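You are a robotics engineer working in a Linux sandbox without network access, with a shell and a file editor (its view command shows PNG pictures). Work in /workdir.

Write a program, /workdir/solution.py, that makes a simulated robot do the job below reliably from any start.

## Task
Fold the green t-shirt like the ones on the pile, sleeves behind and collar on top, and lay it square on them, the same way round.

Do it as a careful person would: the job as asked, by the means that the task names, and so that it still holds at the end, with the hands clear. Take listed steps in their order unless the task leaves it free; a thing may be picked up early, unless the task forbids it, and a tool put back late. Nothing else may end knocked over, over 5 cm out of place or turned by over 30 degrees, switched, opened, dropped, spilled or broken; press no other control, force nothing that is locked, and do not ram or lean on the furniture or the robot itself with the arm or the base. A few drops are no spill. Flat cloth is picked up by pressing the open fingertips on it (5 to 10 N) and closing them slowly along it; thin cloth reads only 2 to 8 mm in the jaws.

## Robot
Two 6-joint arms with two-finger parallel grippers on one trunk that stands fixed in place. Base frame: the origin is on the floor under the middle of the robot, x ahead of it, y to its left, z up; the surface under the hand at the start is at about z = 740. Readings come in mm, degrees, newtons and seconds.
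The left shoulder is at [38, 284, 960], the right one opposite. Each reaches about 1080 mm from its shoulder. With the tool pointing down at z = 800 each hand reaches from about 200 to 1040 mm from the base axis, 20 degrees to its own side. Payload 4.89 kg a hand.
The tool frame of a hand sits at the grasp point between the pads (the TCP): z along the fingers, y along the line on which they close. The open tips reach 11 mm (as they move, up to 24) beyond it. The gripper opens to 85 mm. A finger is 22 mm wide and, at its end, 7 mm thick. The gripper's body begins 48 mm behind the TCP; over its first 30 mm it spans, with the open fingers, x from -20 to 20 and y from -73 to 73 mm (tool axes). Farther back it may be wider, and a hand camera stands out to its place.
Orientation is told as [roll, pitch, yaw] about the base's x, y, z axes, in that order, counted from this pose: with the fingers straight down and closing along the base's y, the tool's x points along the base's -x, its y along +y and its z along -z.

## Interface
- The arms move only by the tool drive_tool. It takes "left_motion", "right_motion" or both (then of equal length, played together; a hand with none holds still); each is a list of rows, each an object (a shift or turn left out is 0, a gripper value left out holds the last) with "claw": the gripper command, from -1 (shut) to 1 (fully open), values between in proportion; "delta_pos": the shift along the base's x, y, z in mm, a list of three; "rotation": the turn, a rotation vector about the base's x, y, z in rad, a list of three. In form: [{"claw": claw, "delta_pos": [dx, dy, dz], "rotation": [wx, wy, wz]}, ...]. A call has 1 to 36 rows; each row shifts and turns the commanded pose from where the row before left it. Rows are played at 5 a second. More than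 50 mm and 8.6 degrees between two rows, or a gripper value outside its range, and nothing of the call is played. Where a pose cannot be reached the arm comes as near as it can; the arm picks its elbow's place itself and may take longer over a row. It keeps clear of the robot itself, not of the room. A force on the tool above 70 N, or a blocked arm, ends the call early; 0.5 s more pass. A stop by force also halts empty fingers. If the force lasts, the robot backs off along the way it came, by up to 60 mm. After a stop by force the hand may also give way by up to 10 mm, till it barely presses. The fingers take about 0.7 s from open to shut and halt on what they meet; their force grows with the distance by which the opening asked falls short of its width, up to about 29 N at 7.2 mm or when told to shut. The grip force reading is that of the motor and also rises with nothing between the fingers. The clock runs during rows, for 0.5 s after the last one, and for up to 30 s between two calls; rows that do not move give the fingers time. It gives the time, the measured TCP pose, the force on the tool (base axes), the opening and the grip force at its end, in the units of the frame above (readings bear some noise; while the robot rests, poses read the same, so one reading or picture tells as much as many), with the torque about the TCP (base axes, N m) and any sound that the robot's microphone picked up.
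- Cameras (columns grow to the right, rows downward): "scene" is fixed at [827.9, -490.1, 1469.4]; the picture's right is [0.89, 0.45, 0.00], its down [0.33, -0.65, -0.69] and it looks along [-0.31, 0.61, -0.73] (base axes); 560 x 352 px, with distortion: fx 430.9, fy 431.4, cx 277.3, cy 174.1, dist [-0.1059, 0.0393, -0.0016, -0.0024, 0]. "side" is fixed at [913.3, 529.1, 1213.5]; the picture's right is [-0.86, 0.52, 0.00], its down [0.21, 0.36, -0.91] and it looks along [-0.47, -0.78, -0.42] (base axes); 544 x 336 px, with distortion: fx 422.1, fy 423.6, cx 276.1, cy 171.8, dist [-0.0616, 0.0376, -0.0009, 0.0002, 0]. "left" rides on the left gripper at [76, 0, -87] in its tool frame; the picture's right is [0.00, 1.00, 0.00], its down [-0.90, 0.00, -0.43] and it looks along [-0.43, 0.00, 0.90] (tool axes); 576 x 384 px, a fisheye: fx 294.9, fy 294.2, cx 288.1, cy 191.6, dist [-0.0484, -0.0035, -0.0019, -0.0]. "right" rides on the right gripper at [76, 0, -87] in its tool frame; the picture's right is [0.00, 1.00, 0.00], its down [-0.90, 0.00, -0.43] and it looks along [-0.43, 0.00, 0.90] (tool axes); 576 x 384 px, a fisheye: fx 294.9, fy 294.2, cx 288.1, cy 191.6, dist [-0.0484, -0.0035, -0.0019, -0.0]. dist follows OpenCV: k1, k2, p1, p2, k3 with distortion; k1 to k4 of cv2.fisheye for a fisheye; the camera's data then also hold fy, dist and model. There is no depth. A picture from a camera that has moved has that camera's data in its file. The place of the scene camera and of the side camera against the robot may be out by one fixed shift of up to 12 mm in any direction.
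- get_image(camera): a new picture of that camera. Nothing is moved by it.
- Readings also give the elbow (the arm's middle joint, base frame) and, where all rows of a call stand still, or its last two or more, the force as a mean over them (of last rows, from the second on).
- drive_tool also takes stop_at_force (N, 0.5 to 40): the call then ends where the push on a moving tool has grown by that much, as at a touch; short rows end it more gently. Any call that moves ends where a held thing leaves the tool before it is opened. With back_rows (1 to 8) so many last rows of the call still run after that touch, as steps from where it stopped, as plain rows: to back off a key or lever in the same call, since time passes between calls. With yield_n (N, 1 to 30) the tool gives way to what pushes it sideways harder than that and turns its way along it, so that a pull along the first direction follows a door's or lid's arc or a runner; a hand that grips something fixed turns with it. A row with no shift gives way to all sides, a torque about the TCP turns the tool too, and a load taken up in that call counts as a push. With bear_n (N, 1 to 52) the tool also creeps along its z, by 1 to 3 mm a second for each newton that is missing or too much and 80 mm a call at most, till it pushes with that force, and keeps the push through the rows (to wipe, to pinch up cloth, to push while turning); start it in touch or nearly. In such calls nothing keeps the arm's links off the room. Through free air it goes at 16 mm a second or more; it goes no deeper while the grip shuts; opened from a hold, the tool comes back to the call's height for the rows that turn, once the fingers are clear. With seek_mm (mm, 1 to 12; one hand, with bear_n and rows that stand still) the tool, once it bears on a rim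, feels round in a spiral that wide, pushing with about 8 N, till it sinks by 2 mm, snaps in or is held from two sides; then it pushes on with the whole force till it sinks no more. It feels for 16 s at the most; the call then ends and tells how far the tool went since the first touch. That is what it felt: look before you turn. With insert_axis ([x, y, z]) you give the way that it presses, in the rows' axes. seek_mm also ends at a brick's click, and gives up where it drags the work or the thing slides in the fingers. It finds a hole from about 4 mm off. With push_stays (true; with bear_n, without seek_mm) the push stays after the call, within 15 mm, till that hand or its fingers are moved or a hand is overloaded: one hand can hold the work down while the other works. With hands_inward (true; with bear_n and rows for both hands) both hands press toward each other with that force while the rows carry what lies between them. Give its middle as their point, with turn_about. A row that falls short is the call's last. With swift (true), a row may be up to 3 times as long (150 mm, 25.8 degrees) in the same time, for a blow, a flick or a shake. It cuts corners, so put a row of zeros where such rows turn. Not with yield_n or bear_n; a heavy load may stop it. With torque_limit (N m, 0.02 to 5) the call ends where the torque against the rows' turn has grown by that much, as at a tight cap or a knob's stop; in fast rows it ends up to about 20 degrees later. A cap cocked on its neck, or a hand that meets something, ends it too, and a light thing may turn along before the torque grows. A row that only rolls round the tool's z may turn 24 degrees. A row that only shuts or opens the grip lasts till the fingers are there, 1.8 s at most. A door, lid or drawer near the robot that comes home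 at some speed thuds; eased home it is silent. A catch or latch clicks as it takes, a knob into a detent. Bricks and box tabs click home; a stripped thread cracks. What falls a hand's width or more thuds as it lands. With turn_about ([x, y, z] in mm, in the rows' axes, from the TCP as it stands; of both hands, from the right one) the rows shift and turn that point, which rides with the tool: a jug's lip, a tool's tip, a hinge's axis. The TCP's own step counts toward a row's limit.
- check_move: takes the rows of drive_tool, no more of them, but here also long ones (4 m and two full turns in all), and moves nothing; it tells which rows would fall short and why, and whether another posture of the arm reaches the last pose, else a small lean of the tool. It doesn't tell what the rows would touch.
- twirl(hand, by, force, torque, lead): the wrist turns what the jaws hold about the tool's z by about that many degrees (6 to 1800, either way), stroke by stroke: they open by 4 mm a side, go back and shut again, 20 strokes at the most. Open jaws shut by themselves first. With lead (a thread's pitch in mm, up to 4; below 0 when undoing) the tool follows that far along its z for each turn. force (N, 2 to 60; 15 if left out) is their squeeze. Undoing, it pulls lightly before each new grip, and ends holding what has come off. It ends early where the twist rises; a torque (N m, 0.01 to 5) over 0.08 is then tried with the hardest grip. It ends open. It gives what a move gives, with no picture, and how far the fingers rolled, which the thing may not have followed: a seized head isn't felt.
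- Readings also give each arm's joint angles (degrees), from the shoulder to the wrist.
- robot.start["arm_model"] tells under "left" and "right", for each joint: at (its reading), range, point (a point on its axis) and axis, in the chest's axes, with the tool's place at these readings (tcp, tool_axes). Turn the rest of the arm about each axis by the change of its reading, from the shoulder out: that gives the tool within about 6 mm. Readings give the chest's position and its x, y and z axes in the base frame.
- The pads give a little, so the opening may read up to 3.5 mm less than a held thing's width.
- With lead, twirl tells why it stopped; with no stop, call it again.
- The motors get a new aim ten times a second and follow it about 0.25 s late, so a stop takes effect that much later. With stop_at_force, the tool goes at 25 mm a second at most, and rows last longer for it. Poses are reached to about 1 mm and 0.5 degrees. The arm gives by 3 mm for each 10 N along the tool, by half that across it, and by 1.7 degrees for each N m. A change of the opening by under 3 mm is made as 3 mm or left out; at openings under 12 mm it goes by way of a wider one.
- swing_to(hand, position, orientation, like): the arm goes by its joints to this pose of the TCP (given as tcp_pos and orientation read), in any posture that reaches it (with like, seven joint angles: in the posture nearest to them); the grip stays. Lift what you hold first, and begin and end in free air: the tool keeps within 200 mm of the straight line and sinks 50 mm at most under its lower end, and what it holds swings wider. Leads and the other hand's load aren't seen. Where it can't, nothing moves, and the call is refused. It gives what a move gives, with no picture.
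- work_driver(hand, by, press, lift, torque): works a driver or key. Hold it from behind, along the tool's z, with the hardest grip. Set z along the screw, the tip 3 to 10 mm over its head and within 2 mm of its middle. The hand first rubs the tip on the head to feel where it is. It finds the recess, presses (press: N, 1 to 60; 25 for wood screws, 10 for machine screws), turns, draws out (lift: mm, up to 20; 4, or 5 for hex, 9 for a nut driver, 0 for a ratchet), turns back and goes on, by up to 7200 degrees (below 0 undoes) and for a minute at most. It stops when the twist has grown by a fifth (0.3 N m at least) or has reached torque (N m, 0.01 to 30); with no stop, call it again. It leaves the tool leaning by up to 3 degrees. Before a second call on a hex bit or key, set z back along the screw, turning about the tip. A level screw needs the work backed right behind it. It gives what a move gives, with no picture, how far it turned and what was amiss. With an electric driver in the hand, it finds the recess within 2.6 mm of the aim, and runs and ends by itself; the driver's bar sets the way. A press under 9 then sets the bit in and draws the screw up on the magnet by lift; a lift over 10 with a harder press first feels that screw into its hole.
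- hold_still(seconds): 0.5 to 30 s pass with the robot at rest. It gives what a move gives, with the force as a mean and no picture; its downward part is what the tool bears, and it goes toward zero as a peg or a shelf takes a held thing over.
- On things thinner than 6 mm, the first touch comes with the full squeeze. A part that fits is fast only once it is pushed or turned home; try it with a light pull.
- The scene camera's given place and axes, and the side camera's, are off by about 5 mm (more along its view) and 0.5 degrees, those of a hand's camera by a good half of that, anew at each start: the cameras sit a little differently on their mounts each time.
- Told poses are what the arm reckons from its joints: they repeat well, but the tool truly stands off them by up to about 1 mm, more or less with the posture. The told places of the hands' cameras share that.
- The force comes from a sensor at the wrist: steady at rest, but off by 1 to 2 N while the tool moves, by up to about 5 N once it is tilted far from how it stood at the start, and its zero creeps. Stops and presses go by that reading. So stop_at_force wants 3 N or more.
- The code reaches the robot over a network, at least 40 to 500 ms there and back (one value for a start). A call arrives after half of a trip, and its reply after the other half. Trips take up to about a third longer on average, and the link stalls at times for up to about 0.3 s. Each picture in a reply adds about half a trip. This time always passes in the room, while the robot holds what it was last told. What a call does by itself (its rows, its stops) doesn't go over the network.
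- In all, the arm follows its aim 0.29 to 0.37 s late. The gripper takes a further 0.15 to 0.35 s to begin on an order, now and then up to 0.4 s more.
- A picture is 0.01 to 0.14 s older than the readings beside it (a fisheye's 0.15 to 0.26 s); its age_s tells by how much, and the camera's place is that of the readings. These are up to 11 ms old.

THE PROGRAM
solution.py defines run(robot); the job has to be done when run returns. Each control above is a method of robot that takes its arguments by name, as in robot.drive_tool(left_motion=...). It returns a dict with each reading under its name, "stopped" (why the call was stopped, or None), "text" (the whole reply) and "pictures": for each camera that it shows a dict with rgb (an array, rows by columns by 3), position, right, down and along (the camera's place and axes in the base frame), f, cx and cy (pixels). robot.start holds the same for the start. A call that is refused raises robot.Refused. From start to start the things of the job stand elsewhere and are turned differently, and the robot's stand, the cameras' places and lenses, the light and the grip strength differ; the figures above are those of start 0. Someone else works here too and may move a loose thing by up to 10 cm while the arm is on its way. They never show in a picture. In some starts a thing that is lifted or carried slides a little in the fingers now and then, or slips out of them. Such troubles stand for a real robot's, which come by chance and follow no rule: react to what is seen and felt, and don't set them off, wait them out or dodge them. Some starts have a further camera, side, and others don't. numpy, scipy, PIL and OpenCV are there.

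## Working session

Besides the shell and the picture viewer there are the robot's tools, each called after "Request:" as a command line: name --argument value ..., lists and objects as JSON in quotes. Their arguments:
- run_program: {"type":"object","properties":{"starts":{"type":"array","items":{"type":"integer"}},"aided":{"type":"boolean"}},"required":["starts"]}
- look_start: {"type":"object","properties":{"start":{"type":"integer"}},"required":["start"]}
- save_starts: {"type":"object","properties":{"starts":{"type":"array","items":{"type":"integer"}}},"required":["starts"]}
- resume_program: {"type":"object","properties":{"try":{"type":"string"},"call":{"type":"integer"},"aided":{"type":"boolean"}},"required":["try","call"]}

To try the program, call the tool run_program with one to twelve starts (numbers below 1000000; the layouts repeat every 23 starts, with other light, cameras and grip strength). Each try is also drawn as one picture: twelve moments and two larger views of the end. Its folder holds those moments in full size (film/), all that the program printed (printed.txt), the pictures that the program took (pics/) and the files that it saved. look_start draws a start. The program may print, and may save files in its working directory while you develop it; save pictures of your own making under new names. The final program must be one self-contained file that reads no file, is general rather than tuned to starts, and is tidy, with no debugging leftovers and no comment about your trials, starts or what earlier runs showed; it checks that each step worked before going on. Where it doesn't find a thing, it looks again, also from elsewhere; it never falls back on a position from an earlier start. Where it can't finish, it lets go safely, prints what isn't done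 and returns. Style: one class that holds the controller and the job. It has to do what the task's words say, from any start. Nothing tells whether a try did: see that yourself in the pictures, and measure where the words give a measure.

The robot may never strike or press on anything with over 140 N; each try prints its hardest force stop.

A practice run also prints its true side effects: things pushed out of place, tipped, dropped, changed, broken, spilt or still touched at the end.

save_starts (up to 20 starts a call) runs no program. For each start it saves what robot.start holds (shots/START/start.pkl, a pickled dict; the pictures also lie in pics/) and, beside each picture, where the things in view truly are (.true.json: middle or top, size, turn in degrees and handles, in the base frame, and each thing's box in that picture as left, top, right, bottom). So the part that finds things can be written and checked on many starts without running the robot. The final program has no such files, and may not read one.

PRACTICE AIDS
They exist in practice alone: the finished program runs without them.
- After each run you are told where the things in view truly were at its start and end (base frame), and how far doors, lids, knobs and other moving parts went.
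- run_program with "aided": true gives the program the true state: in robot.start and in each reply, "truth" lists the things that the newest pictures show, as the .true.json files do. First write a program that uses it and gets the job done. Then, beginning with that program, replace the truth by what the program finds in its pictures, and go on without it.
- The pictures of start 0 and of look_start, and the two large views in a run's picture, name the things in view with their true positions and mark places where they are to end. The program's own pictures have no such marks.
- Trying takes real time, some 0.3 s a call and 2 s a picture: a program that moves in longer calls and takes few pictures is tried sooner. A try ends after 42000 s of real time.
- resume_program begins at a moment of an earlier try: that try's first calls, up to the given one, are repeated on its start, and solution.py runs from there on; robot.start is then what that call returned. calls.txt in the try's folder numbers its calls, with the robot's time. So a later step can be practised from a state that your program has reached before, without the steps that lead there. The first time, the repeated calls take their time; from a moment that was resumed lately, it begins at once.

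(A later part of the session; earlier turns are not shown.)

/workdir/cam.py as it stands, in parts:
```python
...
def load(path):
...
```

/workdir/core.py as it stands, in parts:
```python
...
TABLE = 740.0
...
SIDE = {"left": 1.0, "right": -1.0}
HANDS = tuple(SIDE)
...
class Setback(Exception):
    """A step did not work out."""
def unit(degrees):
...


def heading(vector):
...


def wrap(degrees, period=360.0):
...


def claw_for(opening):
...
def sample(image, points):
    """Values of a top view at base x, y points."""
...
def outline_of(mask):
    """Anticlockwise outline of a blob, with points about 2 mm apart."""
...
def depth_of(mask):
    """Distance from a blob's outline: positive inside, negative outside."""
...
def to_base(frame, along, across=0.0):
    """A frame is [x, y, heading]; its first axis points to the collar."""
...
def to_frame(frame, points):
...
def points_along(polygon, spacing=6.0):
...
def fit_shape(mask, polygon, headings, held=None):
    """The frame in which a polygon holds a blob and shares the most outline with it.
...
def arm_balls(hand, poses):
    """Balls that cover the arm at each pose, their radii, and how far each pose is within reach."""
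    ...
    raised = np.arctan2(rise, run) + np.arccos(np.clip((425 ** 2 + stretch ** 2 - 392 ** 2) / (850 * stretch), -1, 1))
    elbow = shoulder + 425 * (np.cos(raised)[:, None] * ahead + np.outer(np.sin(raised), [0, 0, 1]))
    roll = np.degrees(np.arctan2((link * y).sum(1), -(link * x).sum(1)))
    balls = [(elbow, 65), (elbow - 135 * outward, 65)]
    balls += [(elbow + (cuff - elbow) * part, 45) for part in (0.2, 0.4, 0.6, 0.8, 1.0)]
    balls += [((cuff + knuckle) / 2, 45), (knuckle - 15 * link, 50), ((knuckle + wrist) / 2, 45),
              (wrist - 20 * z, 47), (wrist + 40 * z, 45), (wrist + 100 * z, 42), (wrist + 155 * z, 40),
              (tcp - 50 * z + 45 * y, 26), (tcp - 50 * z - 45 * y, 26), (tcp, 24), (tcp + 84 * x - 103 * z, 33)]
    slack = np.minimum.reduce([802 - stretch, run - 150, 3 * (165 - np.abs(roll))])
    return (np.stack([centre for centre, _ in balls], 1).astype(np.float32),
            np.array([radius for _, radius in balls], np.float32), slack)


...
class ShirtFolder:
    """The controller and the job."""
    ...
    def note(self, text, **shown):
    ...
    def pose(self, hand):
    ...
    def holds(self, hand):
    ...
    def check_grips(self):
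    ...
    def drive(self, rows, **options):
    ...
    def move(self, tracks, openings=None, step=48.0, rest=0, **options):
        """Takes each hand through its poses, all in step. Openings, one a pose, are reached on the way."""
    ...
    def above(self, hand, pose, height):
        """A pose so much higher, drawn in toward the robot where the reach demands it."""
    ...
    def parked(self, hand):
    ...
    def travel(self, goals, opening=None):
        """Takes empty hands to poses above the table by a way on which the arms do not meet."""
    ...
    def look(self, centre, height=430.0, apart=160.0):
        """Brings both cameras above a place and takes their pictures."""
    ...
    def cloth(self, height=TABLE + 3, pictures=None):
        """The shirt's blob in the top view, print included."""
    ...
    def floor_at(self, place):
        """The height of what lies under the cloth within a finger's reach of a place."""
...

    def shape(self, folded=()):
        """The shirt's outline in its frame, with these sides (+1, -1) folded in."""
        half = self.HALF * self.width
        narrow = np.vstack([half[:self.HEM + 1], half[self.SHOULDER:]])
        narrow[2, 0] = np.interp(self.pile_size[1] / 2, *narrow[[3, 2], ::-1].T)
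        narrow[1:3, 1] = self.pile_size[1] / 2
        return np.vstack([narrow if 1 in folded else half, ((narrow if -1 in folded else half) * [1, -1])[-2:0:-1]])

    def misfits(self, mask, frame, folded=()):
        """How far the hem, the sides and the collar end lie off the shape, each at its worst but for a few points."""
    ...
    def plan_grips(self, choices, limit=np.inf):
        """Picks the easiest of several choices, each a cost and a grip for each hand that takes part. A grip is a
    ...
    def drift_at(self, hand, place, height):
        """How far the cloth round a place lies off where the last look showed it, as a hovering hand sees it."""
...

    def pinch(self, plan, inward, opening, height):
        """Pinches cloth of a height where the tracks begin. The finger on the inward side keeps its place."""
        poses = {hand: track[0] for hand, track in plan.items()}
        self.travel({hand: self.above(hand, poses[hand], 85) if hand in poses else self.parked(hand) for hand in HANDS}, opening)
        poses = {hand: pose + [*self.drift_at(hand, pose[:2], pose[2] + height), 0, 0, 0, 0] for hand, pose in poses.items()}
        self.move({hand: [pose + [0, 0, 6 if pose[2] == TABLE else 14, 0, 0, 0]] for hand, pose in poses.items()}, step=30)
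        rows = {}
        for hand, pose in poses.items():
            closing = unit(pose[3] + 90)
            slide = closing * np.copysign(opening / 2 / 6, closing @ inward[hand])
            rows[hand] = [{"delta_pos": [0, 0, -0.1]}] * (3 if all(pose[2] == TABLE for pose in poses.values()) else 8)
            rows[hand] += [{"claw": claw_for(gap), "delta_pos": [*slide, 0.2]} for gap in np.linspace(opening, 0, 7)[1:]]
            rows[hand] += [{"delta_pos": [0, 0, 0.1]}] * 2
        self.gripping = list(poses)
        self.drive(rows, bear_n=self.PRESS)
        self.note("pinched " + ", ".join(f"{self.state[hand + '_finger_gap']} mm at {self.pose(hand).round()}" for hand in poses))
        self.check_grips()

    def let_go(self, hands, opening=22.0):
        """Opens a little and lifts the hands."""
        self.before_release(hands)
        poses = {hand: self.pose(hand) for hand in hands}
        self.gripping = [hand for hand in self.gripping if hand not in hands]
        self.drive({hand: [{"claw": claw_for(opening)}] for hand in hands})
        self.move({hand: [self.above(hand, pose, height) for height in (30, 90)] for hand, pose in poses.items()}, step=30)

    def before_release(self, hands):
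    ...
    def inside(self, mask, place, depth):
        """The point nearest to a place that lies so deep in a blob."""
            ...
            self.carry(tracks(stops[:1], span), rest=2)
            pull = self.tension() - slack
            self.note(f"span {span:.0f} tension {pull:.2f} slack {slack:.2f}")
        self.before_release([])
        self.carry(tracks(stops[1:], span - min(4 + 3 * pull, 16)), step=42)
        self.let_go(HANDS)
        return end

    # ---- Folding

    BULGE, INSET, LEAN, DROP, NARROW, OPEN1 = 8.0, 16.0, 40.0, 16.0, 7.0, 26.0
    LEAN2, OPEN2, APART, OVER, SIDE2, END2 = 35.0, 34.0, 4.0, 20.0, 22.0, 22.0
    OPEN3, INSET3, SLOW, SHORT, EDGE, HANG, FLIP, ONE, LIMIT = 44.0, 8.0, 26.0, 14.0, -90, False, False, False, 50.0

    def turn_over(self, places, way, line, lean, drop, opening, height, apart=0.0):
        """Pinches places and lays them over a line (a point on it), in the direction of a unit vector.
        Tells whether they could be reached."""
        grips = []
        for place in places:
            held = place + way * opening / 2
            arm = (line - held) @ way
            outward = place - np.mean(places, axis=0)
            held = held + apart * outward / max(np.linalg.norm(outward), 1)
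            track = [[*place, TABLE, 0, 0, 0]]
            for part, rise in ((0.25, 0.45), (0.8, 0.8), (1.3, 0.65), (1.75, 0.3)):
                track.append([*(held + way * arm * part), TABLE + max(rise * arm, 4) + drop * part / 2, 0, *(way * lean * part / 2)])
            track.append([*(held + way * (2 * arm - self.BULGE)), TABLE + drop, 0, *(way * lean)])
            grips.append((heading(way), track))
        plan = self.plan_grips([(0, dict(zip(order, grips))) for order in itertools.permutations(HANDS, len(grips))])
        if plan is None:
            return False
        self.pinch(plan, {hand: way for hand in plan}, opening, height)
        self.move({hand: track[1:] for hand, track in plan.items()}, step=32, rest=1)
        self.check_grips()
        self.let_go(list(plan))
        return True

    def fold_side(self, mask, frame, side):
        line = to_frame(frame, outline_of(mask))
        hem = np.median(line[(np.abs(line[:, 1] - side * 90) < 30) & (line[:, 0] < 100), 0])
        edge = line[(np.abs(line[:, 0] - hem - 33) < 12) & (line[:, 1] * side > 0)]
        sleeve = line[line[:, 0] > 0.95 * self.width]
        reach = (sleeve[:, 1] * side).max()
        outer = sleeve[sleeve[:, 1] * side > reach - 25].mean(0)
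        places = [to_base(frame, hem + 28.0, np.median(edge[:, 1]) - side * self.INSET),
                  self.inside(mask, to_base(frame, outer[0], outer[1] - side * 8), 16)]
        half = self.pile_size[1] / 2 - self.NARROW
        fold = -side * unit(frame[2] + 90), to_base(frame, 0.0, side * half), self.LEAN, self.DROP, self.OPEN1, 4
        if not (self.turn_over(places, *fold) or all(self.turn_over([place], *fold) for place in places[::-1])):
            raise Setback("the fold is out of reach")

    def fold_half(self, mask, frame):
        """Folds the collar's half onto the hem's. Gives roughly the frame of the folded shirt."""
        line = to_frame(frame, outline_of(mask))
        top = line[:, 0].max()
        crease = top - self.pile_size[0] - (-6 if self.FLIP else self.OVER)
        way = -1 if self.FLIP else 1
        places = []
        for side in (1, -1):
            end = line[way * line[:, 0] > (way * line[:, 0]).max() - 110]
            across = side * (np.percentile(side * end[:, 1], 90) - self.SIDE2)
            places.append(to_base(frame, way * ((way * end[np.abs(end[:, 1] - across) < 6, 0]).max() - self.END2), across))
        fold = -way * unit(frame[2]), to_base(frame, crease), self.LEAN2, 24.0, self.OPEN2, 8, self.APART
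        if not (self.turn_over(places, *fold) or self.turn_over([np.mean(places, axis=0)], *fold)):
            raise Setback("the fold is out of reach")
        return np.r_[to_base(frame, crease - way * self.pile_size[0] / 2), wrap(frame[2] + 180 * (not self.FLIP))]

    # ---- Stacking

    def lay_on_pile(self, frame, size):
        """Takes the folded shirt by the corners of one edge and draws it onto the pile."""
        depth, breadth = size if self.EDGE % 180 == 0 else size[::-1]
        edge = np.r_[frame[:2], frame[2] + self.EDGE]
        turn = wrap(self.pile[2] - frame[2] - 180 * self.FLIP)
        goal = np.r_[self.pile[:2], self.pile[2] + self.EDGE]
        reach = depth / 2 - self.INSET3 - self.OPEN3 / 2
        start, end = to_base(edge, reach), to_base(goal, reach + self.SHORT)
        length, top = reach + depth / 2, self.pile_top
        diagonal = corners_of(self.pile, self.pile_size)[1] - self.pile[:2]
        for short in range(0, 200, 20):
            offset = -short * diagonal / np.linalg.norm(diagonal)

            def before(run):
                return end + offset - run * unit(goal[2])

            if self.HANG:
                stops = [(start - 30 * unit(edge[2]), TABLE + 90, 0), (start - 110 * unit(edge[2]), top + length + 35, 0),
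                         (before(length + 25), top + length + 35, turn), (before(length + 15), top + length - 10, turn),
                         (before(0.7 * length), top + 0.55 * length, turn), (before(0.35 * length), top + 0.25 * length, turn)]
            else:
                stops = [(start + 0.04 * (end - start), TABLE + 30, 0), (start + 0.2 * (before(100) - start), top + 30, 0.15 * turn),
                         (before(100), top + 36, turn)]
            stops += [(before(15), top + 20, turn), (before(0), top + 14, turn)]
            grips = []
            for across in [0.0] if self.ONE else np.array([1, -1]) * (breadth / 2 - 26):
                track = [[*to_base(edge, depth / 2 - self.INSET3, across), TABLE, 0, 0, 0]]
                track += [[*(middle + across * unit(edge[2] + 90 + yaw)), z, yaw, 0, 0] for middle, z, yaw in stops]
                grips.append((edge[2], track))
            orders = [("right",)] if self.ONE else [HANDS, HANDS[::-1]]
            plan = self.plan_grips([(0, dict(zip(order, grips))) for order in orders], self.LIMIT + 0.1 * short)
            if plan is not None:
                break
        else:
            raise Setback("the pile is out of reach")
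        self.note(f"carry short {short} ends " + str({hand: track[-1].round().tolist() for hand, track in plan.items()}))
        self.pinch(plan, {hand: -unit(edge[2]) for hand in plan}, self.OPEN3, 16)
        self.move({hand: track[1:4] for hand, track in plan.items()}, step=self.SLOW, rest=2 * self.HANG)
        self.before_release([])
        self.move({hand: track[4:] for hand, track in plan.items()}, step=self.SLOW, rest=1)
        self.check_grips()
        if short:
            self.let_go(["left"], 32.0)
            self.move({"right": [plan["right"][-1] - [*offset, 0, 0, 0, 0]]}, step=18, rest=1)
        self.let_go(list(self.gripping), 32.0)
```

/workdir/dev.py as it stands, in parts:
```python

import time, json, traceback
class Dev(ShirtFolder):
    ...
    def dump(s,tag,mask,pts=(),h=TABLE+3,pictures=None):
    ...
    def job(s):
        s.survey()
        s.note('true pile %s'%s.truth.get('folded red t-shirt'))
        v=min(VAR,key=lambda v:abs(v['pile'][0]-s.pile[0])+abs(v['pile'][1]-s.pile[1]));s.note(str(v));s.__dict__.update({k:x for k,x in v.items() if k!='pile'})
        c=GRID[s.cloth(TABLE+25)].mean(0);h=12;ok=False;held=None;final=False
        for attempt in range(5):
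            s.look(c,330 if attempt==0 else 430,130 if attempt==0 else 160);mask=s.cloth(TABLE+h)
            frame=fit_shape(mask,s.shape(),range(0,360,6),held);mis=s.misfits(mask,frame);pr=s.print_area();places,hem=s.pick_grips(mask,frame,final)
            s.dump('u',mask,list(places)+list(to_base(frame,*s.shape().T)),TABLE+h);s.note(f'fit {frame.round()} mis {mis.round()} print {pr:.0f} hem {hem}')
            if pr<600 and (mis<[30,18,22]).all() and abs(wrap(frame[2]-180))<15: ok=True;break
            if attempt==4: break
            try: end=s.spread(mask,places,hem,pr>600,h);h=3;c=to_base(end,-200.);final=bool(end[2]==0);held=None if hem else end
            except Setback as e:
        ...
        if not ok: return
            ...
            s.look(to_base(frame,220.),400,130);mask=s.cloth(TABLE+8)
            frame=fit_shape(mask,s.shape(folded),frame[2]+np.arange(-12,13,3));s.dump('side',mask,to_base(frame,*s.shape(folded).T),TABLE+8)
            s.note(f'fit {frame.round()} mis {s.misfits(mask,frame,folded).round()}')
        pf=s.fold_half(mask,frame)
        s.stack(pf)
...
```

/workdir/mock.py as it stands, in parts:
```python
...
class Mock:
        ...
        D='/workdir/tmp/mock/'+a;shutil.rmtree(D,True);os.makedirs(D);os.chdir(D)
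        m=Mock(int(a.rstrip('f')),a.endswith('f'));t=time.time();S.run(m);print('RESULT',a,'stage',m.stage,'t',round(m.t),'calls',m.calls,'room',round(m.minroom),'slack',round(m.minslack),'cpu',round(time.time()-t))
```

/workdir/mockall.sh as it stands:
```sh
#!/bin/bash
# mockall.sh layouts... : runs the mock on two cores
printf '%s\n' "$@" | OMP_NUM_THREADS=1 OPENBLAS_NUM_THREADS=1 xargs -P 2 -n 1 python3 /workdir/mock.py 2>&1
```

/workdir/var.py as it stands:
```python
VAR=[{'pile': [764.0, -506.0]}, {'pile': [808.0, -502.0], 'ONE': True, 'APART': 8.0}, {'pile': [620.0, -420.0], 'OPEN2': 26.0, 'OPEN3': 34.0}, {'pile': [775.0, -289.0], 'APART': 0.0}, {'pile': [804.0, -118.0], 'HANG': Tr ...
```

```bash
cd /workdir; A=runs/007_start47/pics; B=runs/007_start50/pics; python3 crop.py tmp/a.jpg 4 360 230 $A/125_scene.png:660,-320,870 $A/128_scene.png:580,-310,800 $A/137_scene.png:580,-310,790 $A/138_side.png:580,-310,790 $B/125_scene.png:580,-350,870 $B/128_scene.png:490,-350,800 $B/137_scene.png:490,-350,790 $B/138_side.png:490,-350,790; python3 - <<'E'
import cv2,numpy as np
ims=[cv2.imread(f'/workdir/runs/007_start{n}/pics/{k}_right.png')[0:300,108:468] for n in(47,50) for k in(133,136)]
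a=cv2.imread('/workdir/tmp/a.jpg');cv2.imwrite('/workdir/tmp/a.jpg',np.vstack([a,np.hstack(ims)]))
E
```

```text
(no output)
```

View /workdir/tmp/a.jpg

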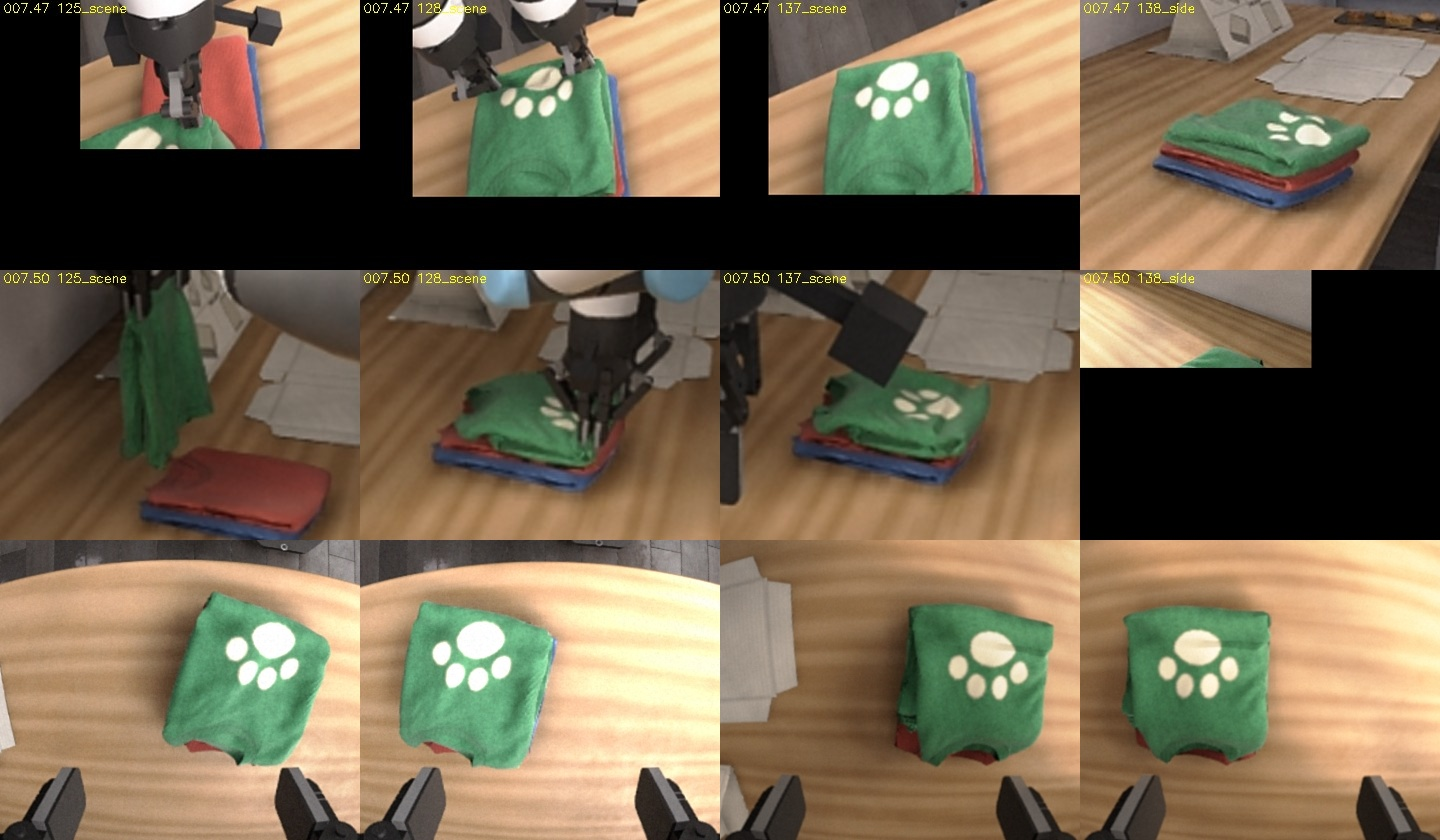

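```bash
cd /workdir; grep -l "left the tool" runs/*/log.txt runs/*/printed.txt; grep -hE "SETBACK" runs/00[67]*/log.txt | cut -c1-200; sed -n 4,22p runs/007_start66/log.txt | cut -c1-150; grep -A14 "^stopped in row" runs/007_start49/log.txt | head -3 | cut -c1-400;  grep -B22 "^stopped in row" runs/007_start49/log.txt | grep -E "gap|force|tcp"
cat > solution.py <<'E'
import numpy as np,os
from scipy.spatial.transform import Rotation as R
def run(robot):
    print(os.getcwd())
    s=robot.start;p=np.array(s['left_tcp_pos']);out=[]
    for z,lean in ((800,45),(800,62),(800,72),(970,45),(970,62),(970,75),(970,88)):
        u=np.array([np.cos(np.radians(-50)),np.sin(np.radians(-50))]);rot=R.from_rotvec(np.radians(lean)*np.array([u[1],-u[0],0]))*R.from_rotvec([0,0,-np.radians(50)])
        up=rot.apply([0,0,1.]);tcp=lambda d:np.r_[np.array([60,420])+u*d,z]+24*up
        rows=[{'delta_pos':(tcp(900)-p).tolist(),'rotation':rot.as_rotvec().tolist()},{'delta_pos':(tcp(1050)-tcp(900)).tolist()}]+[{'delta_pos':[*(u*5),0]}]*16
        t=robot.check_move(left_motion=rows)['text'];print(z,lean,t[:230].replace('\n',' '))
E
```

```text
runs/006_start32/log.txt
runs/007_start49/log.txt
runs/005_start4/printed.txt
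runs/007_start49/printed.txt
[93s w2761] SETBACK the shirt is out of reach | None
[101s w2785] SETBACK the shirt is out of reach | None
[103s w2916] SETBACK a move ended early (stopped in row 3 (right hand): the held thing left the tool; the commanded pose is now the measured one) | stopped in row 3 (right hand): the held thing left t
[125s w3397] SETBACK a move ended early (stopped in row 3 (right hand): the held thing left the tool; the commanded pose is now the measured one) | stopped in row 3 (right hand): the held thing left t
[50s w1279] SETBACK a hand did not get where it was sent | None
[11s w42] {'pile': [590.0, 20.0], 'HANG': True, 'EDGE': 0, 'FLIP': True, 'INSET3': 24.0, 'OPEN3': 44.0}
[16s w61] shared 0.26
[16s w61] view 1 u area 33 T [[599.0, 388.0, 741.0], [582.0, 453.0, 741.0], [571.0, 494.0, 745.0], [626.0, 310.0, 741.0]] neck [615.0, 510.0, 741.0] t
[16s w61] fit [252. 419. 339.] mis [260. 229.  67.] print 0 hem False
[16s w64] lay ends at [495. 544.  90.] line 0
[25s w91] left drift [ 6. -2.] error 0.04
[25s w95] right drift [-6. -2.] error 0.06
[31s w302] pinched 4.5 mm at [567. 511. 742. 104.  -0.  -0.], 4.8 mm at [615. 289. 742. 105.   2. -10.]
[38s w770] span 234 tension 0.30 slack 0.50
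[40s w848] span 260 tension -0.15 slack 0.50
[42s w925] span 286 tension 0.55 slack 0.50
[44s w1016] span 304 tension 2.10 slack 0.50
[44s w1016] gaps 4.5 4.8
[50s w1279] SETBACK a hand did not get where it was sent | None
[50s w1279] gaps 4.5 4.8
[58s w1431] shared 0.45
[58s w1431] view 2 u area 93 T [[323.0, 245.0, 744.0], [614.0, 141.0, 744.0], [655.0, 336.0, 762.0], [392.0, 460.0, 751.0]] neck [624.0, 461.0, 765.0]
[58s w1431] fit [467. 187.  71.] mis [ 5. 20. 98.] print 2496 hem True
[58s w1432] lay ends at [761. 345.   0.] line 90
stopped in row 4 (left hand): the held thing left the tool; the commanded pose is now the measured one
left_tcp_pos: [682.9, 250.4, 840.7]
left_wrist_force: [0.8, -1.2, -0.6]
left_finger_gap: 0.0
left_grasp_force: 15.6
right_tcp_pos: [675.2, 98.0, 839.3]
right_wrist_force: [0.7, 0.0, -0.6]
right_finger_gap: 4.3
right_grasp_force: 22.0
```

Request:
run_program --starts '[2]' --aided true

```text
start 2: the program ran to its end; ended at 1 s after 7 calls; force stops 0; side effects: none; picture: runs/008_start2/film.png
truly, at the start (base frame, mm): green t-shirt middle [771.0, -96.0, 766.0], its own corners (two of the hem, then the upper outer ends) [[790.0, -100.0, 741.0], [748.0, -48.0, 741.0], [721.0, -15.0, 745.0], [847.0, -159.0, 741.0]], the middle of its top edge [755.0, 18.0, 741.0], 24% lying open; folded red t-shirt middle [764.0, -506.0, 771.0], turned -105.0 degrees; folded blue t-shirt middle [773.0, -506.0, 750.0], turned -107.0 degrees
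truly, at the end (base frame, mm): green t-shirt middle [771.0, -96.0, 766.0], its own corners (two of the hem, then the upper outer ends) [[790.0, -100.0, 741.0], [748.0, -48.0, 741.0], [721.0, -15.0, 745.0], [847.0, -159.0, 741.0]], the middle of its top edge [755.0, 18.0, 741.0], 24% lying open; folded red t-shirt middle [764.0, -506.0, 771.0], turned -105.0 degrees; folded blue t-shirt middle [773.0, -506.0, 750.0], turned -107.0 degrees
/workdir/runs/008_start2
800 45 left hand would fall short: row 10, 11, 12, 13, 14, 15, 16, 17, 18 (row 10: joint 3 at its end (1 is at the shoulder); short by 5.0 mm and 0.0 degrees; no clear posture reaches the last pose from here)
800 62 left hand would fall short: row 13, 14, 15, 16, 17, 18 (row 13: joint 3 at its end (1 is at the shoulder); short by 5.0 mm and 0.0 degrees; no clear posture reaches the last pose from here)
800 72 left hand would fall short: row 12, 13, 14, 15, 16, 17, 18 (row 12: joint 3 at its end (1 is at the shoulder); short by 6.0 mm and 0.0 degrees; no clear posture reaches the last pose from here)
970 45 left hand would fall short: row 8, 9, 10, 11, 12, 13, 14, 15, 16, 17, 18 (row 8: joint 3 at its end (1 is at the shoulder); short by 4.0 mm and 0.0 degrees; no clear posture reaches the last pose from here)
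970 62 left hand would fall short: row 15, 16, 17, 18 (row 15: joint 3 at its end (1 is at the shoulder); short by 7.0 mm and 0.0 degrees; no clear posture reaches the last pose from here)
970 75 left hand would fall short: row 15, 16, 17, 18 (row 15: joint 3 at its end (1 is at the shoulder); short by 4.0 mm and 0.0 degrees; no clear posture reaches the last pose from here)
970 88 left hand would fall short: row 12, 13, 14, 15, 16, 17, 18 (row 12: joint 3 at its end (1 is at the shoulder); short by 7.0 mm and 0.0 degrees; no clear posture reaches the last pose from here)
```

```bash
cd /workdir; cp core.py tmp/core_007.py; python3 - <<'E'
import numpy as np,core as C
for z,lean,d in((800,45,1085),(800,62,1099),(800,72,1094),(970,45,1076),(970,62,1108),(970,75,1111)):
    u=C.unit(-50);print(z,lean,C.arm_balls('left',np.r_[np.array([60,420])+u*d,z,-50,-u*lean])[2].round(1),end='; ')
s=open('core.py').read()
s=s.replace("802 - stretch","808 - stretch")
a=s.index('    def pinch(');b=s.index('    def let_go(')
s=s[:a]+'''    def pinch(self, plan, inward, opening, height):
        """Pinches cloth of a height where the tracks begin. The finger on the inward side keeps its place.
        A hand that comes up empty tries again, wider and farther in."""
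        poses = {hand: track[0] for hand, track in plan.items()}
        self.travel({hand: self.above(hand, poses[hand], 85) if hand in poses else self.parked(hand) for hand in HANDS}, opening)
        poses = {hand: pose + [*self.drift_at(hand, pose[:2], pose[2] + height), 0, 0, 0, 0] for hand, pose in poses.items()}
        ways = {hand: unit(pose[3] + 90) * np.copysign(1, unit(pose[3] + 90) @ inward[hand]) for hand, pose in poses.items()}
        for _ in range(3):
            on_table = all(pose[2] == TABLE for pose in poses.values())
            self.move({hand: [pose + [0, 0, 6 if on_table else 14, 0, 0, 0]] for hand, pose in poses.items()}, step=30)
            self.gripping = list(plan)
            self.drive({hand: [{"delta_pos": [0, 0, -0.1]}] * (3 if on_table else 8)
                        + [{"claw": claw_for(gap), "delta_pos": [*(ways[hand] * opening / 12), 0.2]}
                           for gap in np.linspace(opening, 0, 7)[1:]]
                        + [{"delta_pos": [0, 0, 0.1]}] * 2 for hand in poses}, bear_n=self.PRESS)
            self.note("pinched " + ", ".join(f"{self.state[hand + '_finger_gap']} mm at {self.pose(hand).round()}" for hand in poses))
            poses = {hand: pose + [*(6 * ways[hand]), 0, 0, 0, 0] for hand, pose in poses.items() if not self.holds(hand)}
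            if not poses:
                return
            opening += 10
            self.move({hand: [self.above(hand, pose, 45)] * 4 for hand, pose in poses.items()}, [None] + [opening] * 3)
        raise Setback("a pinch came up empty")

'''+s[b:]
a=s.index('    # ---- Folding')
s=s[:a]+'''    # ---- Folding

    BULGE, INSET, LEAN, DROP, NARROW, OPEN1, HEM_IN = 8.0, 16.0, 40.0, 16.0, 7.0, 26.0, 3.0
    LEAN2, OPEN2, APART, OVER, SIDE2, END2 = 40.0, 34.0, 4.0, 22.0, 20.0, 20.0
    OPEN3, INSET3, SIDE3, SLOW, SHORT, ONE, LEAN3, DASH = 44.0, 8.0, 20.0, 26.0, 7.0, False, 0.0, 0.0

    def turn_over(self, folds, way, lean, drop, opening, height, apart=0.0):
        """Pinches places and lays each over a crease, in the direction of a unit vector.
        A fold is a place and a point on its crease. Tells whether they could be reached."""
        grips = []
        for place, crease in folds:
            held = place + way * opening / 2
            arm = (crease - held) @ way
            outward = place - np.mean([place for place, _ in folds], axis=0)
            held = held + apart * outward / max(np.linalg.norm(outward), 1)
            track = [[*place, TABLE, 0, 0, 0]]
            for part, rise in ((0.25, 0.45), (0.8, 0.8), (1.3, 0.65), (1.75, 0.3)):
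                track.append([*(held + way * arm * part), TABLE + max(rise * arm, 4) + drop * part / 2, 0, *(way * lean * part / 2)])
            track.append([*(held + way * (2 * arm - self.BULGE)), TABLE + drop, 0, *(way * lean)])
            grips.append((heading(way), track))
        plan = self.plan_grips([(0, dict(zip(order, grips))) for order in itertools.permutations(HANDS, len(grips))])
        if plan is None:
            return False
        self.pinch(plan, {hand: way for hand in plan}, opening, height)
        self.move({hand: track[1:] for hand, track in plan.items()}, step=32, rest=1)
        self.check_grips()
        self.let_go(list(plan))
        return True

    def through_collar(self, mask, frame):
        """The frame turned about the hem's middle so that it runs through the middle of the collar."""
        points = points_along(self.shape())
        points = points[(points[:, 0] > 1.25 * self.width) & (np.abs(points[:, 1]) < 0.3 * self.width)]
        depth, turns = depth_of(mask), np.arange(-3, 3.1, 0.25)
        errors = [sample(depth, to_base(frame + [0, 0, turn], *points.T)).std() for turn in turns]
        return frame + [0, 0, turns[np.argmin(errors)]]

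    def fold_side(self, mask, frame, side):
        line = to_frame(frame, outline_of(mask))
        hem = np.median(line[(np.abs(line[:, 1] - side * 90) < 30) & (line[:, 0] < 100), 0])
        edge = line[(np.abs(line[:, 0] - hem - 33) < 12) & (line[:, 1] * side > 0)]
        sleeve = line[line[:, 0] > 0.95 * self.width]
        reach = (sleeve[:, 1] * side).max()
        outer = sleeve[sleeve[:, 1] * side > reach - 25].mean(0)
        half = self.pile_size[1] / 2 - self.NARROW
        folds = [(self.inside(mask, to_base(frame, outer[0], outer[1] - side * 8), 16), to_base(frame, 0.0, side * half)),
                 (to_base(frame, hem + 28.0, np.median(edge[:, 1]) - side * self.INSET), to_base(frame, 0.0, side * (half - self.HEM_IN)))]
        manner = -side * unit(frame[2] + 90), self.LEAN, self.DROP, self.OPEN1, 4
        if not (self.turn_over(folds, *manner) or all(self.turn_over([fold], *manner) for fold in folds)):
            raise Setback("the fold is out of reach")

    def tuck_in(self, mask, frame):
        """Folds in the worst of what sticks out beside the creases. Tells whether there was any."""
        line = to_frame(frame, outline_of(mask))
        middle = np.mean([np.median(line[side * line[:, 1] > 50, 1]) for side in (1, -1)])
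        beyond = np.abs(line[:, 1] - middle) - self.pile_size[1] / 2
        self.note(f"strip middle {middle:.0f} beyond {np.percentile(beyond[beyond > -30], [10, 50, 90, 100]).round()}")
        if beyond.max() < 11:
            return False
        along, across = line[np.argmax(beyond)]
        side = np.sign(across)
        along = np.clip(along, line[:, 0].min() + 16, line[:, 0].max() - 16)
        place = to_base(frame, along, across - side * 5)
        crease = to_base(frame, along, middle + side * (self.pile_size[1] / 2 - 24 + 0.2 * beyond.max()))
        return self.turn_over([(place, crease)], -side * unit(frame[2] + 90), self.LEAN, 20.0, 22.0, 6)

    def fold_half(self, mask, frame):
        """Folds the collar's half onto the hem's. Gives roughly the frame of the folded shirt."""
        line = to_frame(frame, outline_of(mask))
        top = line[:, 0].max()
        crease = to_base(frame, top - self.pile_size[0] - self.OVER)
        end = line[line[:, 0] > top - 110]
        places = []
        for side in (1, -1):
            across = side * (np.percentile(side * end[:, 1], 85) - self.SIDE2)
            places.append(to_base(frame, end[np.abs(end[:, 1] - across) < 6, 0].max() - self.END2, across))
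        manner = -unit(frame[2]), self.LEAN2, 24.0, self.OPEN2, 8, self.APART
        if not (self.turn_over([(place, crease) for place in places], *manner)
                or self.turn_over([(np.mean(places, axis=0), crease)], *manner)):
            raise Setback("the fold is out of reach")
        return np.r_[crease - unit(frame[2]) * self.pile_size[0] / 2, wrap(frame[2] + 180)]

    # ---- Stacking

    def lay_on_pile(self, frame, size):
        """Hangs the folded shirt from its fold and lays it on the pile, collar end first."""
        bite = self.INSET3 + self.OPEN3 / 2
        length, top, turn = size[0] - bite, self.pile_top, wrap(self.pile[2] - frame[2])
        offsets = {"right": 0.0} if self.ONE else {hand: SIDE[hand] * (size[1] / 2 - self.SIDE3) for hand in HANDS}
        fold = -size[0] / 2
        places = {hand: to_base(frame, fold + self.INSET3, across) for hand, across in offsets.items()}
        tracks = {hand: [[*place, self.floor_at(place), 0, 0, 0]] for hand, place in places.items()}
        for run, z, part in ((30, self.floor_at(frame[:2]) + 90, 0.4), (110, top + length + 50, 1)):
            for hand, across in offsets.items():
                tracks[hand].append([*to_base(frame, fold + bite + run, across), z, 0, *(part * self.LEAN3 * unit(frame[2]))])
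        for run, z, part in ((length + 25 - self.DASH, length + 50, 1), (length + 15, length - 10, 1), (0.7 * length, 0.55 * length, 0.8),
                             (0.35 * length, 0.25 * length, 0.4), (15, 20, 0), (0, 14, 0)):
            aims = {hand: to_base(self.pile, fold + bite - self.SHORT + run, across) for hand, across in offsets.items()}
            inward = np.array([60.0, 420.0]) - aims.get("left", np.array([160.0, 420.0]))
            inward *= max(1 - np.interp(top + z, [800, 900], [1086, 1094]) / np.linalg.norm(inward), 0)
            self.note(f"drawn in {inward.round()}")
            for hand, aim in aims.items():
                tracks[hand].append([*(aim + inward), top + z, turn, *(part * self.LEAN3 * unit(self.pile[2]))])
        plan = self.plan_grips([(0, {hand: (frame[2], track) for hand, track in tracks.items()})])
        if plan is None:
            raise Setback("the pile is out of reach")
        self.note("carry " + str({hand: np.array(track)[[0, 4, -1]].round().tolist() for hand, track in plan.items()}))
        self.pinch(plan, {hand: unit(frame[2]) for hand in plan}, self.OPEN3, 16)
        self.move({hand: track[1:4] for hand, track in plan.items()}, step=self.SLOW, rest=3)
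        self.check_grips()
        self.before_release([])
        self.move({hand: track[4:] for hand, track in plan.items()}, step=48 if self.DASH else self.SLOW, rest=1)
        self.check_grips()
        self.let_go(list(plan), 32.0)
'''
open('core.py','w').write(s)
d=open('dev.py').read()
d=d.replace("import time, json, traceback","import time, json, traceback, os")
d=d.replace("v=min(VAR,key=lambda v:abs(v['pile'][0]-s.pile[0])+abs(v['pile'][1]-s.pile[1]));s.note(str(v));s.__dict__.update({k:x for k,x in v.items() if k!='pile'})","v=VAR.get(os.getcwd().split('start')[-1].split('/')[-1],{});s.note('VAR %s'%v);s.__dict__.update(v)")
d=d.replace("        folded=()\n","        folded=();f0=frame;frame=s.through_collar(mask,frame);s.note(f'collar turn {frame[2]-f0[2]}')\n")
d=d.replace('''            frame=fit_shape(mask,s.shape(folded),frame[2]+np.arange(-12,13,3));s.dump('side',mask,to_base(frame,*s.shape(folded).T),TABLE+8)
            s.note(f'fit {frame.round()} mis {s.misfits(mask,frame,folded).round()}')
''','''            frame=s.through_collar(mask,fit_shape(mask,s.shape(folded),frame[2]+np.arange(-12,13,3))) if side==1 else fit_shape(mask,s.shape(folded),frame[2]+np.arange(-12,13,3));s.dump('side',mask,to_base(frame,*s.shape(folded).T),TABLE+8)
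            s.note(f'fit {frame.round()} mis {s.misfits(mask,frame,folded).round()}')
        for k in range(2):
            if not s.tuck_in(mask,frame): break
            s.look(to_base(frame,220.),400,130);mask=s.cloth(TABLE+8)
            frame=fit_shape(mask,s.shape(folded),frame[2]+np.arange(-12,13,3));s.dump('tuck',mask,to_base(frame,*s.shape(folded).T),TABLE+8)
''')
open('dev.py','w').write(d)
E
cat > t3.py <<'E'
import glob,json,numpy as np,core as C
from t1 import R
s=C.ShirtFolder(R);s.pile_size=np.array([219,177.]);s.width=304.;s.note=lambda t,**k:print(t,end=' ');s.turn_over=lambda *a:True
for d in sorted(glob.glob('runs/007_*')):
    print(d[-2:],end=': ')
    for f,fo in zip([sorted(glob.glob(d+'/v*_u.npz'))[-1]]+sorted(glob.glob(d+'/v*_side.npz')),((),(1,),(1,-1))):
        z=np.load(f);m=z['mask'];fr=C.fit_shape(m,s.shape(fo),range(168,193,3));f2=s.through_collar(m,fr);n=np.array(json.loads(str(z['truth']))['green t-shirt']['neck'][:2])
        print('turn',f2[2]-fr[2],'neck',C.to_frame(fr,n)[1].round(),'->',C.to_frame(f2,n)[1].round(),end=' | ')
    s.tuck_in(m,fr);print()
E
python3 t3.py
```

```text
800 45 [-14.8]; 800 62 [-13.6]; 800 72 [-15.5]; 970 45 [-14.7]; 970 62 [-14.8]; 970 75 [-15.5]; 46: turn -0.75 neck -1.0 -> 4.0 | turn 0.75 neck 5.0 -> -0.0 | turn 0.0 neck 0.0 -> 0.0 | strip middle -0 beyond [-13.  -2.   1.   3.] 
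47: turn 3.0 neck 20.0 -> -1.0 | turn 2.25 neck 26.0 -> 10.0 | turn 2.25 neck 26.0 -> 10.0 | strip middle 1 beyond [-16.  -2.   2.   4.] 
48: turn 0.5 neck 4.0 -> 0.0 | turn 0.25 neck 5.0 -> 3.0 | turn 0.0 neck 1.0 -> 1.0 | strip middle -1 beyond [-9. -2.  0.  1.] 
49: turn 2.0 neck 17.0 -> 3.0 | turn -0.5 neck 8.0 -> 11.0 | turn -0.25 neck 6.0 -> 8.0 | strip middle 1 beyond [-12.   5.   9.  22.] 
50: turn 3.0 neck 22.0 -> 1.0 | turn 0.5 neck 17.0 -> 14.0 | turn -1.0 neck 7.0 -> 15.0 | strip middle -1 beyond [-20.  -1.   5.   6.] 
52: turn -0.75 neck -9.0 -> -3.0 | turn 0.5 neck 7.0 -> 3.0 | turn -0.25 neck 0.0 -> 2.0 | strip middle 0 beyond [-10.  -4.  -1.   1.] 
55: turn 2.75 neck 9.0 -> -11.0 | turn 0.5 neck 1.0 -> -3.0 | turn 0.25 neck -4.0 -> -6.0 | strip middle -0 beyond [-10.  -1.   1.   3.] 
57: turn -0.5 neck -5.0 -> -1.0 | turn 0.25 neck 3.0 -> 1.0 | turn 0.0 neck -0.0 -> -0.0 | strip middle -0 beyond [-11.  -3.  -1.  -0.] 
60: turn 1.0 neck 6.0 -> -1.0 | turn 1.5 neck 13.0 -> 2.0 | turn 1.0 neck 8.0 -> 1.0 | strip middle -0 beyond [-10.  -1.   1.   9.] 
63: turn 1.5 neck 13.0 -> 2.0 | turn 1.75 neck 28.0 -> 16.0 | turn 0.5 neck 23.0 -> 20.0 | strip middle -1 beyond [-11.  -3.  -0.   1.] 
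66: turn 0.5 neck 3.0 -> -1.0 | turn 1.25 neck 10.0 -> 1.0 | turn 2.25 neck 11.0 -> -5.0 | strip middle 10 beyond [-16. -10.  -6.  15.] 
67: turn 1.25 neck 10.0 -> 1.0 | turn 1.25 neck 15.0 -> 6.0 | turn 0.5 neck 10.0 -> 6.0 | strip middle -0 beyond [-8. -2.  2.  4.] 
```

```bash
cd /workdir; python3 - <<'E'
s=open('core.py').read()
s=s.replace("depth_of(mask), np.arange(-3, 3.1, 0.25)","depth_of(mask), np.arange(-3.5, 3.6, 0.25)")
s=s.replace("8.0, 16.0, 40.0, 16.0, 7.0, 26.0, 3.0","8.0, 16.0, 40.0, 16.0, 4.0, 26.0, 6.0")
s=s.replace("if beyond.max() < 11:","if beyond.max() < 10:")
s=s.replace("to_base(self.pile, fold + bite - self.SHORT + run, across)","to_base(self.pile, fold + bite - self.SHORT + run + 0.7 * part * self.LEAN3, across)")
open('core.py','w').write(s)
d=open('dev.py').read()
d=d.replace("frame=s.through_collar(mask,fit_shape(mask,s.shape(folded),frame[2]+np.arange(-12,13,3))) if side==1 else fit_shape","frame=fit_shape")
open('dev.py','w').write(d)
V={71:dict(LEAN3=-55.),94:dict(LEAN3=-55.,DASH=110.),75:dict(LEAN3=-40.),98:{},81:dict(LEAN3=-40.),77:{},72:{},
76:dict(ONE=True),79:dict(ONE=True,LEAN3=35.),82:dict(ONE=True,LEAN3=-40.),84:dict(ONE=True,LEAN3=55.,OPEN3=60.),91:dict(ONE=True,LEAN3=35.,OPEN3=32.)}
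open('var.py','w').write('\nVAR='+repr({str(k):v for k,v in V.items()})+'\n')
m=open('mock.py').read()
m=m.replace("Mock(int(a.rstrip('f')),","Mock(int(a.rstrip('f'))%23,")
open('mock.py','w').write(m)
E
cat core.py dev.py var.py > solution.py; L="71 94 75 98 81 77 72 76 79 82 84 91"; ./mockall.sh $L; for n in $L; do echo -n "$n "; grep -hE "VAR|drawn in|carry|SETB" tmp/mock/$n/log.txt | cut -d']' -f2- | tr '\n' ' ' | sed 's/\.0//g; s/drawn in//g; s/  */ /g; s/\.//g; s/-0/0/g'; echo; done;  grep -h pinched tmp/mock/72/log.txt | cut -d']' -f2- | sed 's/3 mm at//g; s/  */ /g'
```

```text
EXC the pile is out of reach
RESULT 94 stage 5 t 142 calls 49 room 25 slack 1 cpu 26
RESULT 71 stage 6 t 174 calls 58 room 25 slack 0 cpu 31
RESULT 75 stage 6 t 173 calls 58 room 23 slack -3 cpu 32
RESULT 98 stage 6 t 173 calls 58 room 23 slack -3 cpu 29
RESULT 77 stage 6 t 173 calls 58 room 24 slack 0 cpu 30
RESULT 81 stage 6 t 172 calls 58 room 24 slack 0 cpu 33
RESULT 72 stage 6 t 172 calls 58 room 13 slack -2 cpu 30
RESULT 76 stage 6 t 170 calls 58 room 22 slack 2 cpu 29
RESULT 82 stage 6 t 170 calls 58 room 26 slack 3 cpu 24
RESULT 79 stage 6 t 176 calls 58 room 24 slack 1 cpu 30
RESULT 84 stage 6 t 169 calls 59 room 26 slack 12 cpu 25
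RESULT 91 stage 6 t 169 calls 59 room 27 slack 16 cpu 24
71  VAR {'LEAN3': -55} [-66 72] [-60 66] [-25 30] [-2 3] [0 0] [0 0] carry {'left': [[717, 71, 740, -90, 0, 0], [795, -390, 960, -105, -44, 44], [702, -416, 802, -105, -32, 32]], 'right': [[717, -71, 740, 90, 0, 0], [759, -527, 960, 75, -53, 14], [666, -553, 802, 75, 0, 0]]} 
94  VAR {'LEAN3': -55, 'DASH': 110} [-4 5] [-60 66] [-25 30] [-2 3] [0 0] [0 0] 
75  VAR {'LEAN3': -40} [-36 36] [-33 34] [-20 23] [-14 18] [-10 14] [-9 12] carry {'left': [[765, 73, 740, -91, 0, 0], [821, -366, 961, -64, -44, 44], [693, -463, 802, -64, -44, 44]], 'right': [[764, -70, 740, 89, 0, 0], [884, -494, 961, 116, -36, -18], [756, -591, 802, 116, 0, 0]]} 
98  VAR {} [-43 42] [-40 40] [-24 27] [-16 19] [-10 14] [-9 12] carry {'left': [[765, 73, 740, -91, 0, 0], [839, -348, 961, -64, -44, 44], [693, -463, 802, -64, -44, 44]], 'right': [[764, -70, 740, 89, 0, 0], [902, -477, 961, 116, 0, 0], [756, -591, 802, 116, 0, 0]]} 
81  VAR {'LEAN3': -40} [-41 35] [-34 28] [0 0] [0 0] [0 0] [0 0] carry {'left': [[769, 77, 740, -90, 0, 0], [898, -284, 962, -116, -44, 44], [778, -237, 802, -116, -16, 16]], 'right': [[769, -67, 740, 90, 0, 0], [835, -413, 962, 64, -36, 18], [715, -366, 802, 64, 0, 0]]} 
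77  VAR {} [-13 12] [-9 8] [0 0] [0 0] [0 0] [0 0] carry {'left': [[768, 72, 740, -90, 0, 0], [876, -309, 960, -77, -44, 44], [693, -361, 802, -77, -16, 16]], 'right': [[769, -71, 740, 90, 0, 0], [908, -448, 960, 103, 0, 0], [725, -501, 802, 103, 0, 0]]} 
72  VAR {} [0 0] [0 0] [0 0] [0 0] [0 0] [0 0] carry {'left': [[764, 284, 740, -90, 0, 0], [910, -34, 962, -83, -16, 16], [712, -58, 802, -83, 0, 0]], 'right': [[765, 143, 740, 90, 0, 0], [928, -174, 962, 97, -8, -8], [730, -199, 802, 97, 0, 0]]} 
76  VAR {'ONE': True} [0 0] [0 0] [0 0] [0 0] [0 0] [0 0] carry {'right': [[785, 1, 740, 90, 0, 0], [834, -400, 960, 79, 0, 0], [640, -362, 802, 79, 0, 0]]} 
79  VAR {'ONE': True, 'LEAN3': 35} [0 0] [0 0] [0 0] [0 0] [0 0] [0 0] carry {'right': [[709, 0, 740, 90, 0, 0], [779, -397, 960, 99, 22, 0], [560, -431, 802, 99, 0, 0]]} 
82  VAR {'ONE': True, 'LEAN3': -40} [0 0] [0 0] [0 0] [0 0] [0 0] [0 0] carry {'right': [[665, 0, 740, 90, 0, 0], [799, -390, 960, 65, -36, 17], [646, -319, 802, 65, 0, 0]]} 
84  VAR {'ONE': True, 'LEAN3': 55, 'OPEN3': 60} [0 0] [0 0] [0 0] [0 0] [0 0] [0 0] carry {'right': [[583, 0, 740, 90, 0, 0], [626, -559, 954, 63, 49, -25], [421, -455, 802, 63, 0, 0]]} 
91  VAR {'ONE': True, 'LEAN3': 35, 'OPEN3': 32} [0 0] [0 0] [0 0] [0 0] [0 0] [0 0] carry {'right': [[585, 0, 740, 90, 0, 0], [602, -559, 966, 59, 30, -18], [407, -441, 802, 59, 0, 0]]} 
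 pinched [683. 325. 747. 122. 0. 0.], [802. 136. 747. 102. 4. -20.]
 pinched [549. 148. 747. -20. 0. 0.], [811. 54. 747. -20. 0. 0.]
 pinched [636. 27. 747. 0. 0. 0.], [932. 93. 747. 0. -10. 0.]
 pinched [636. 404. 747. 20. -38. -14.], [930. 337. 747. 0. 0. 0.]
 pinched [595. 144. 747. 90. 0. 0.], [595. 285. 747. -90. 0. 0.]
 pinched [786. 288. 747. -90. 0. 0.], [787. 141. 747. 90. 0. 0.]
```

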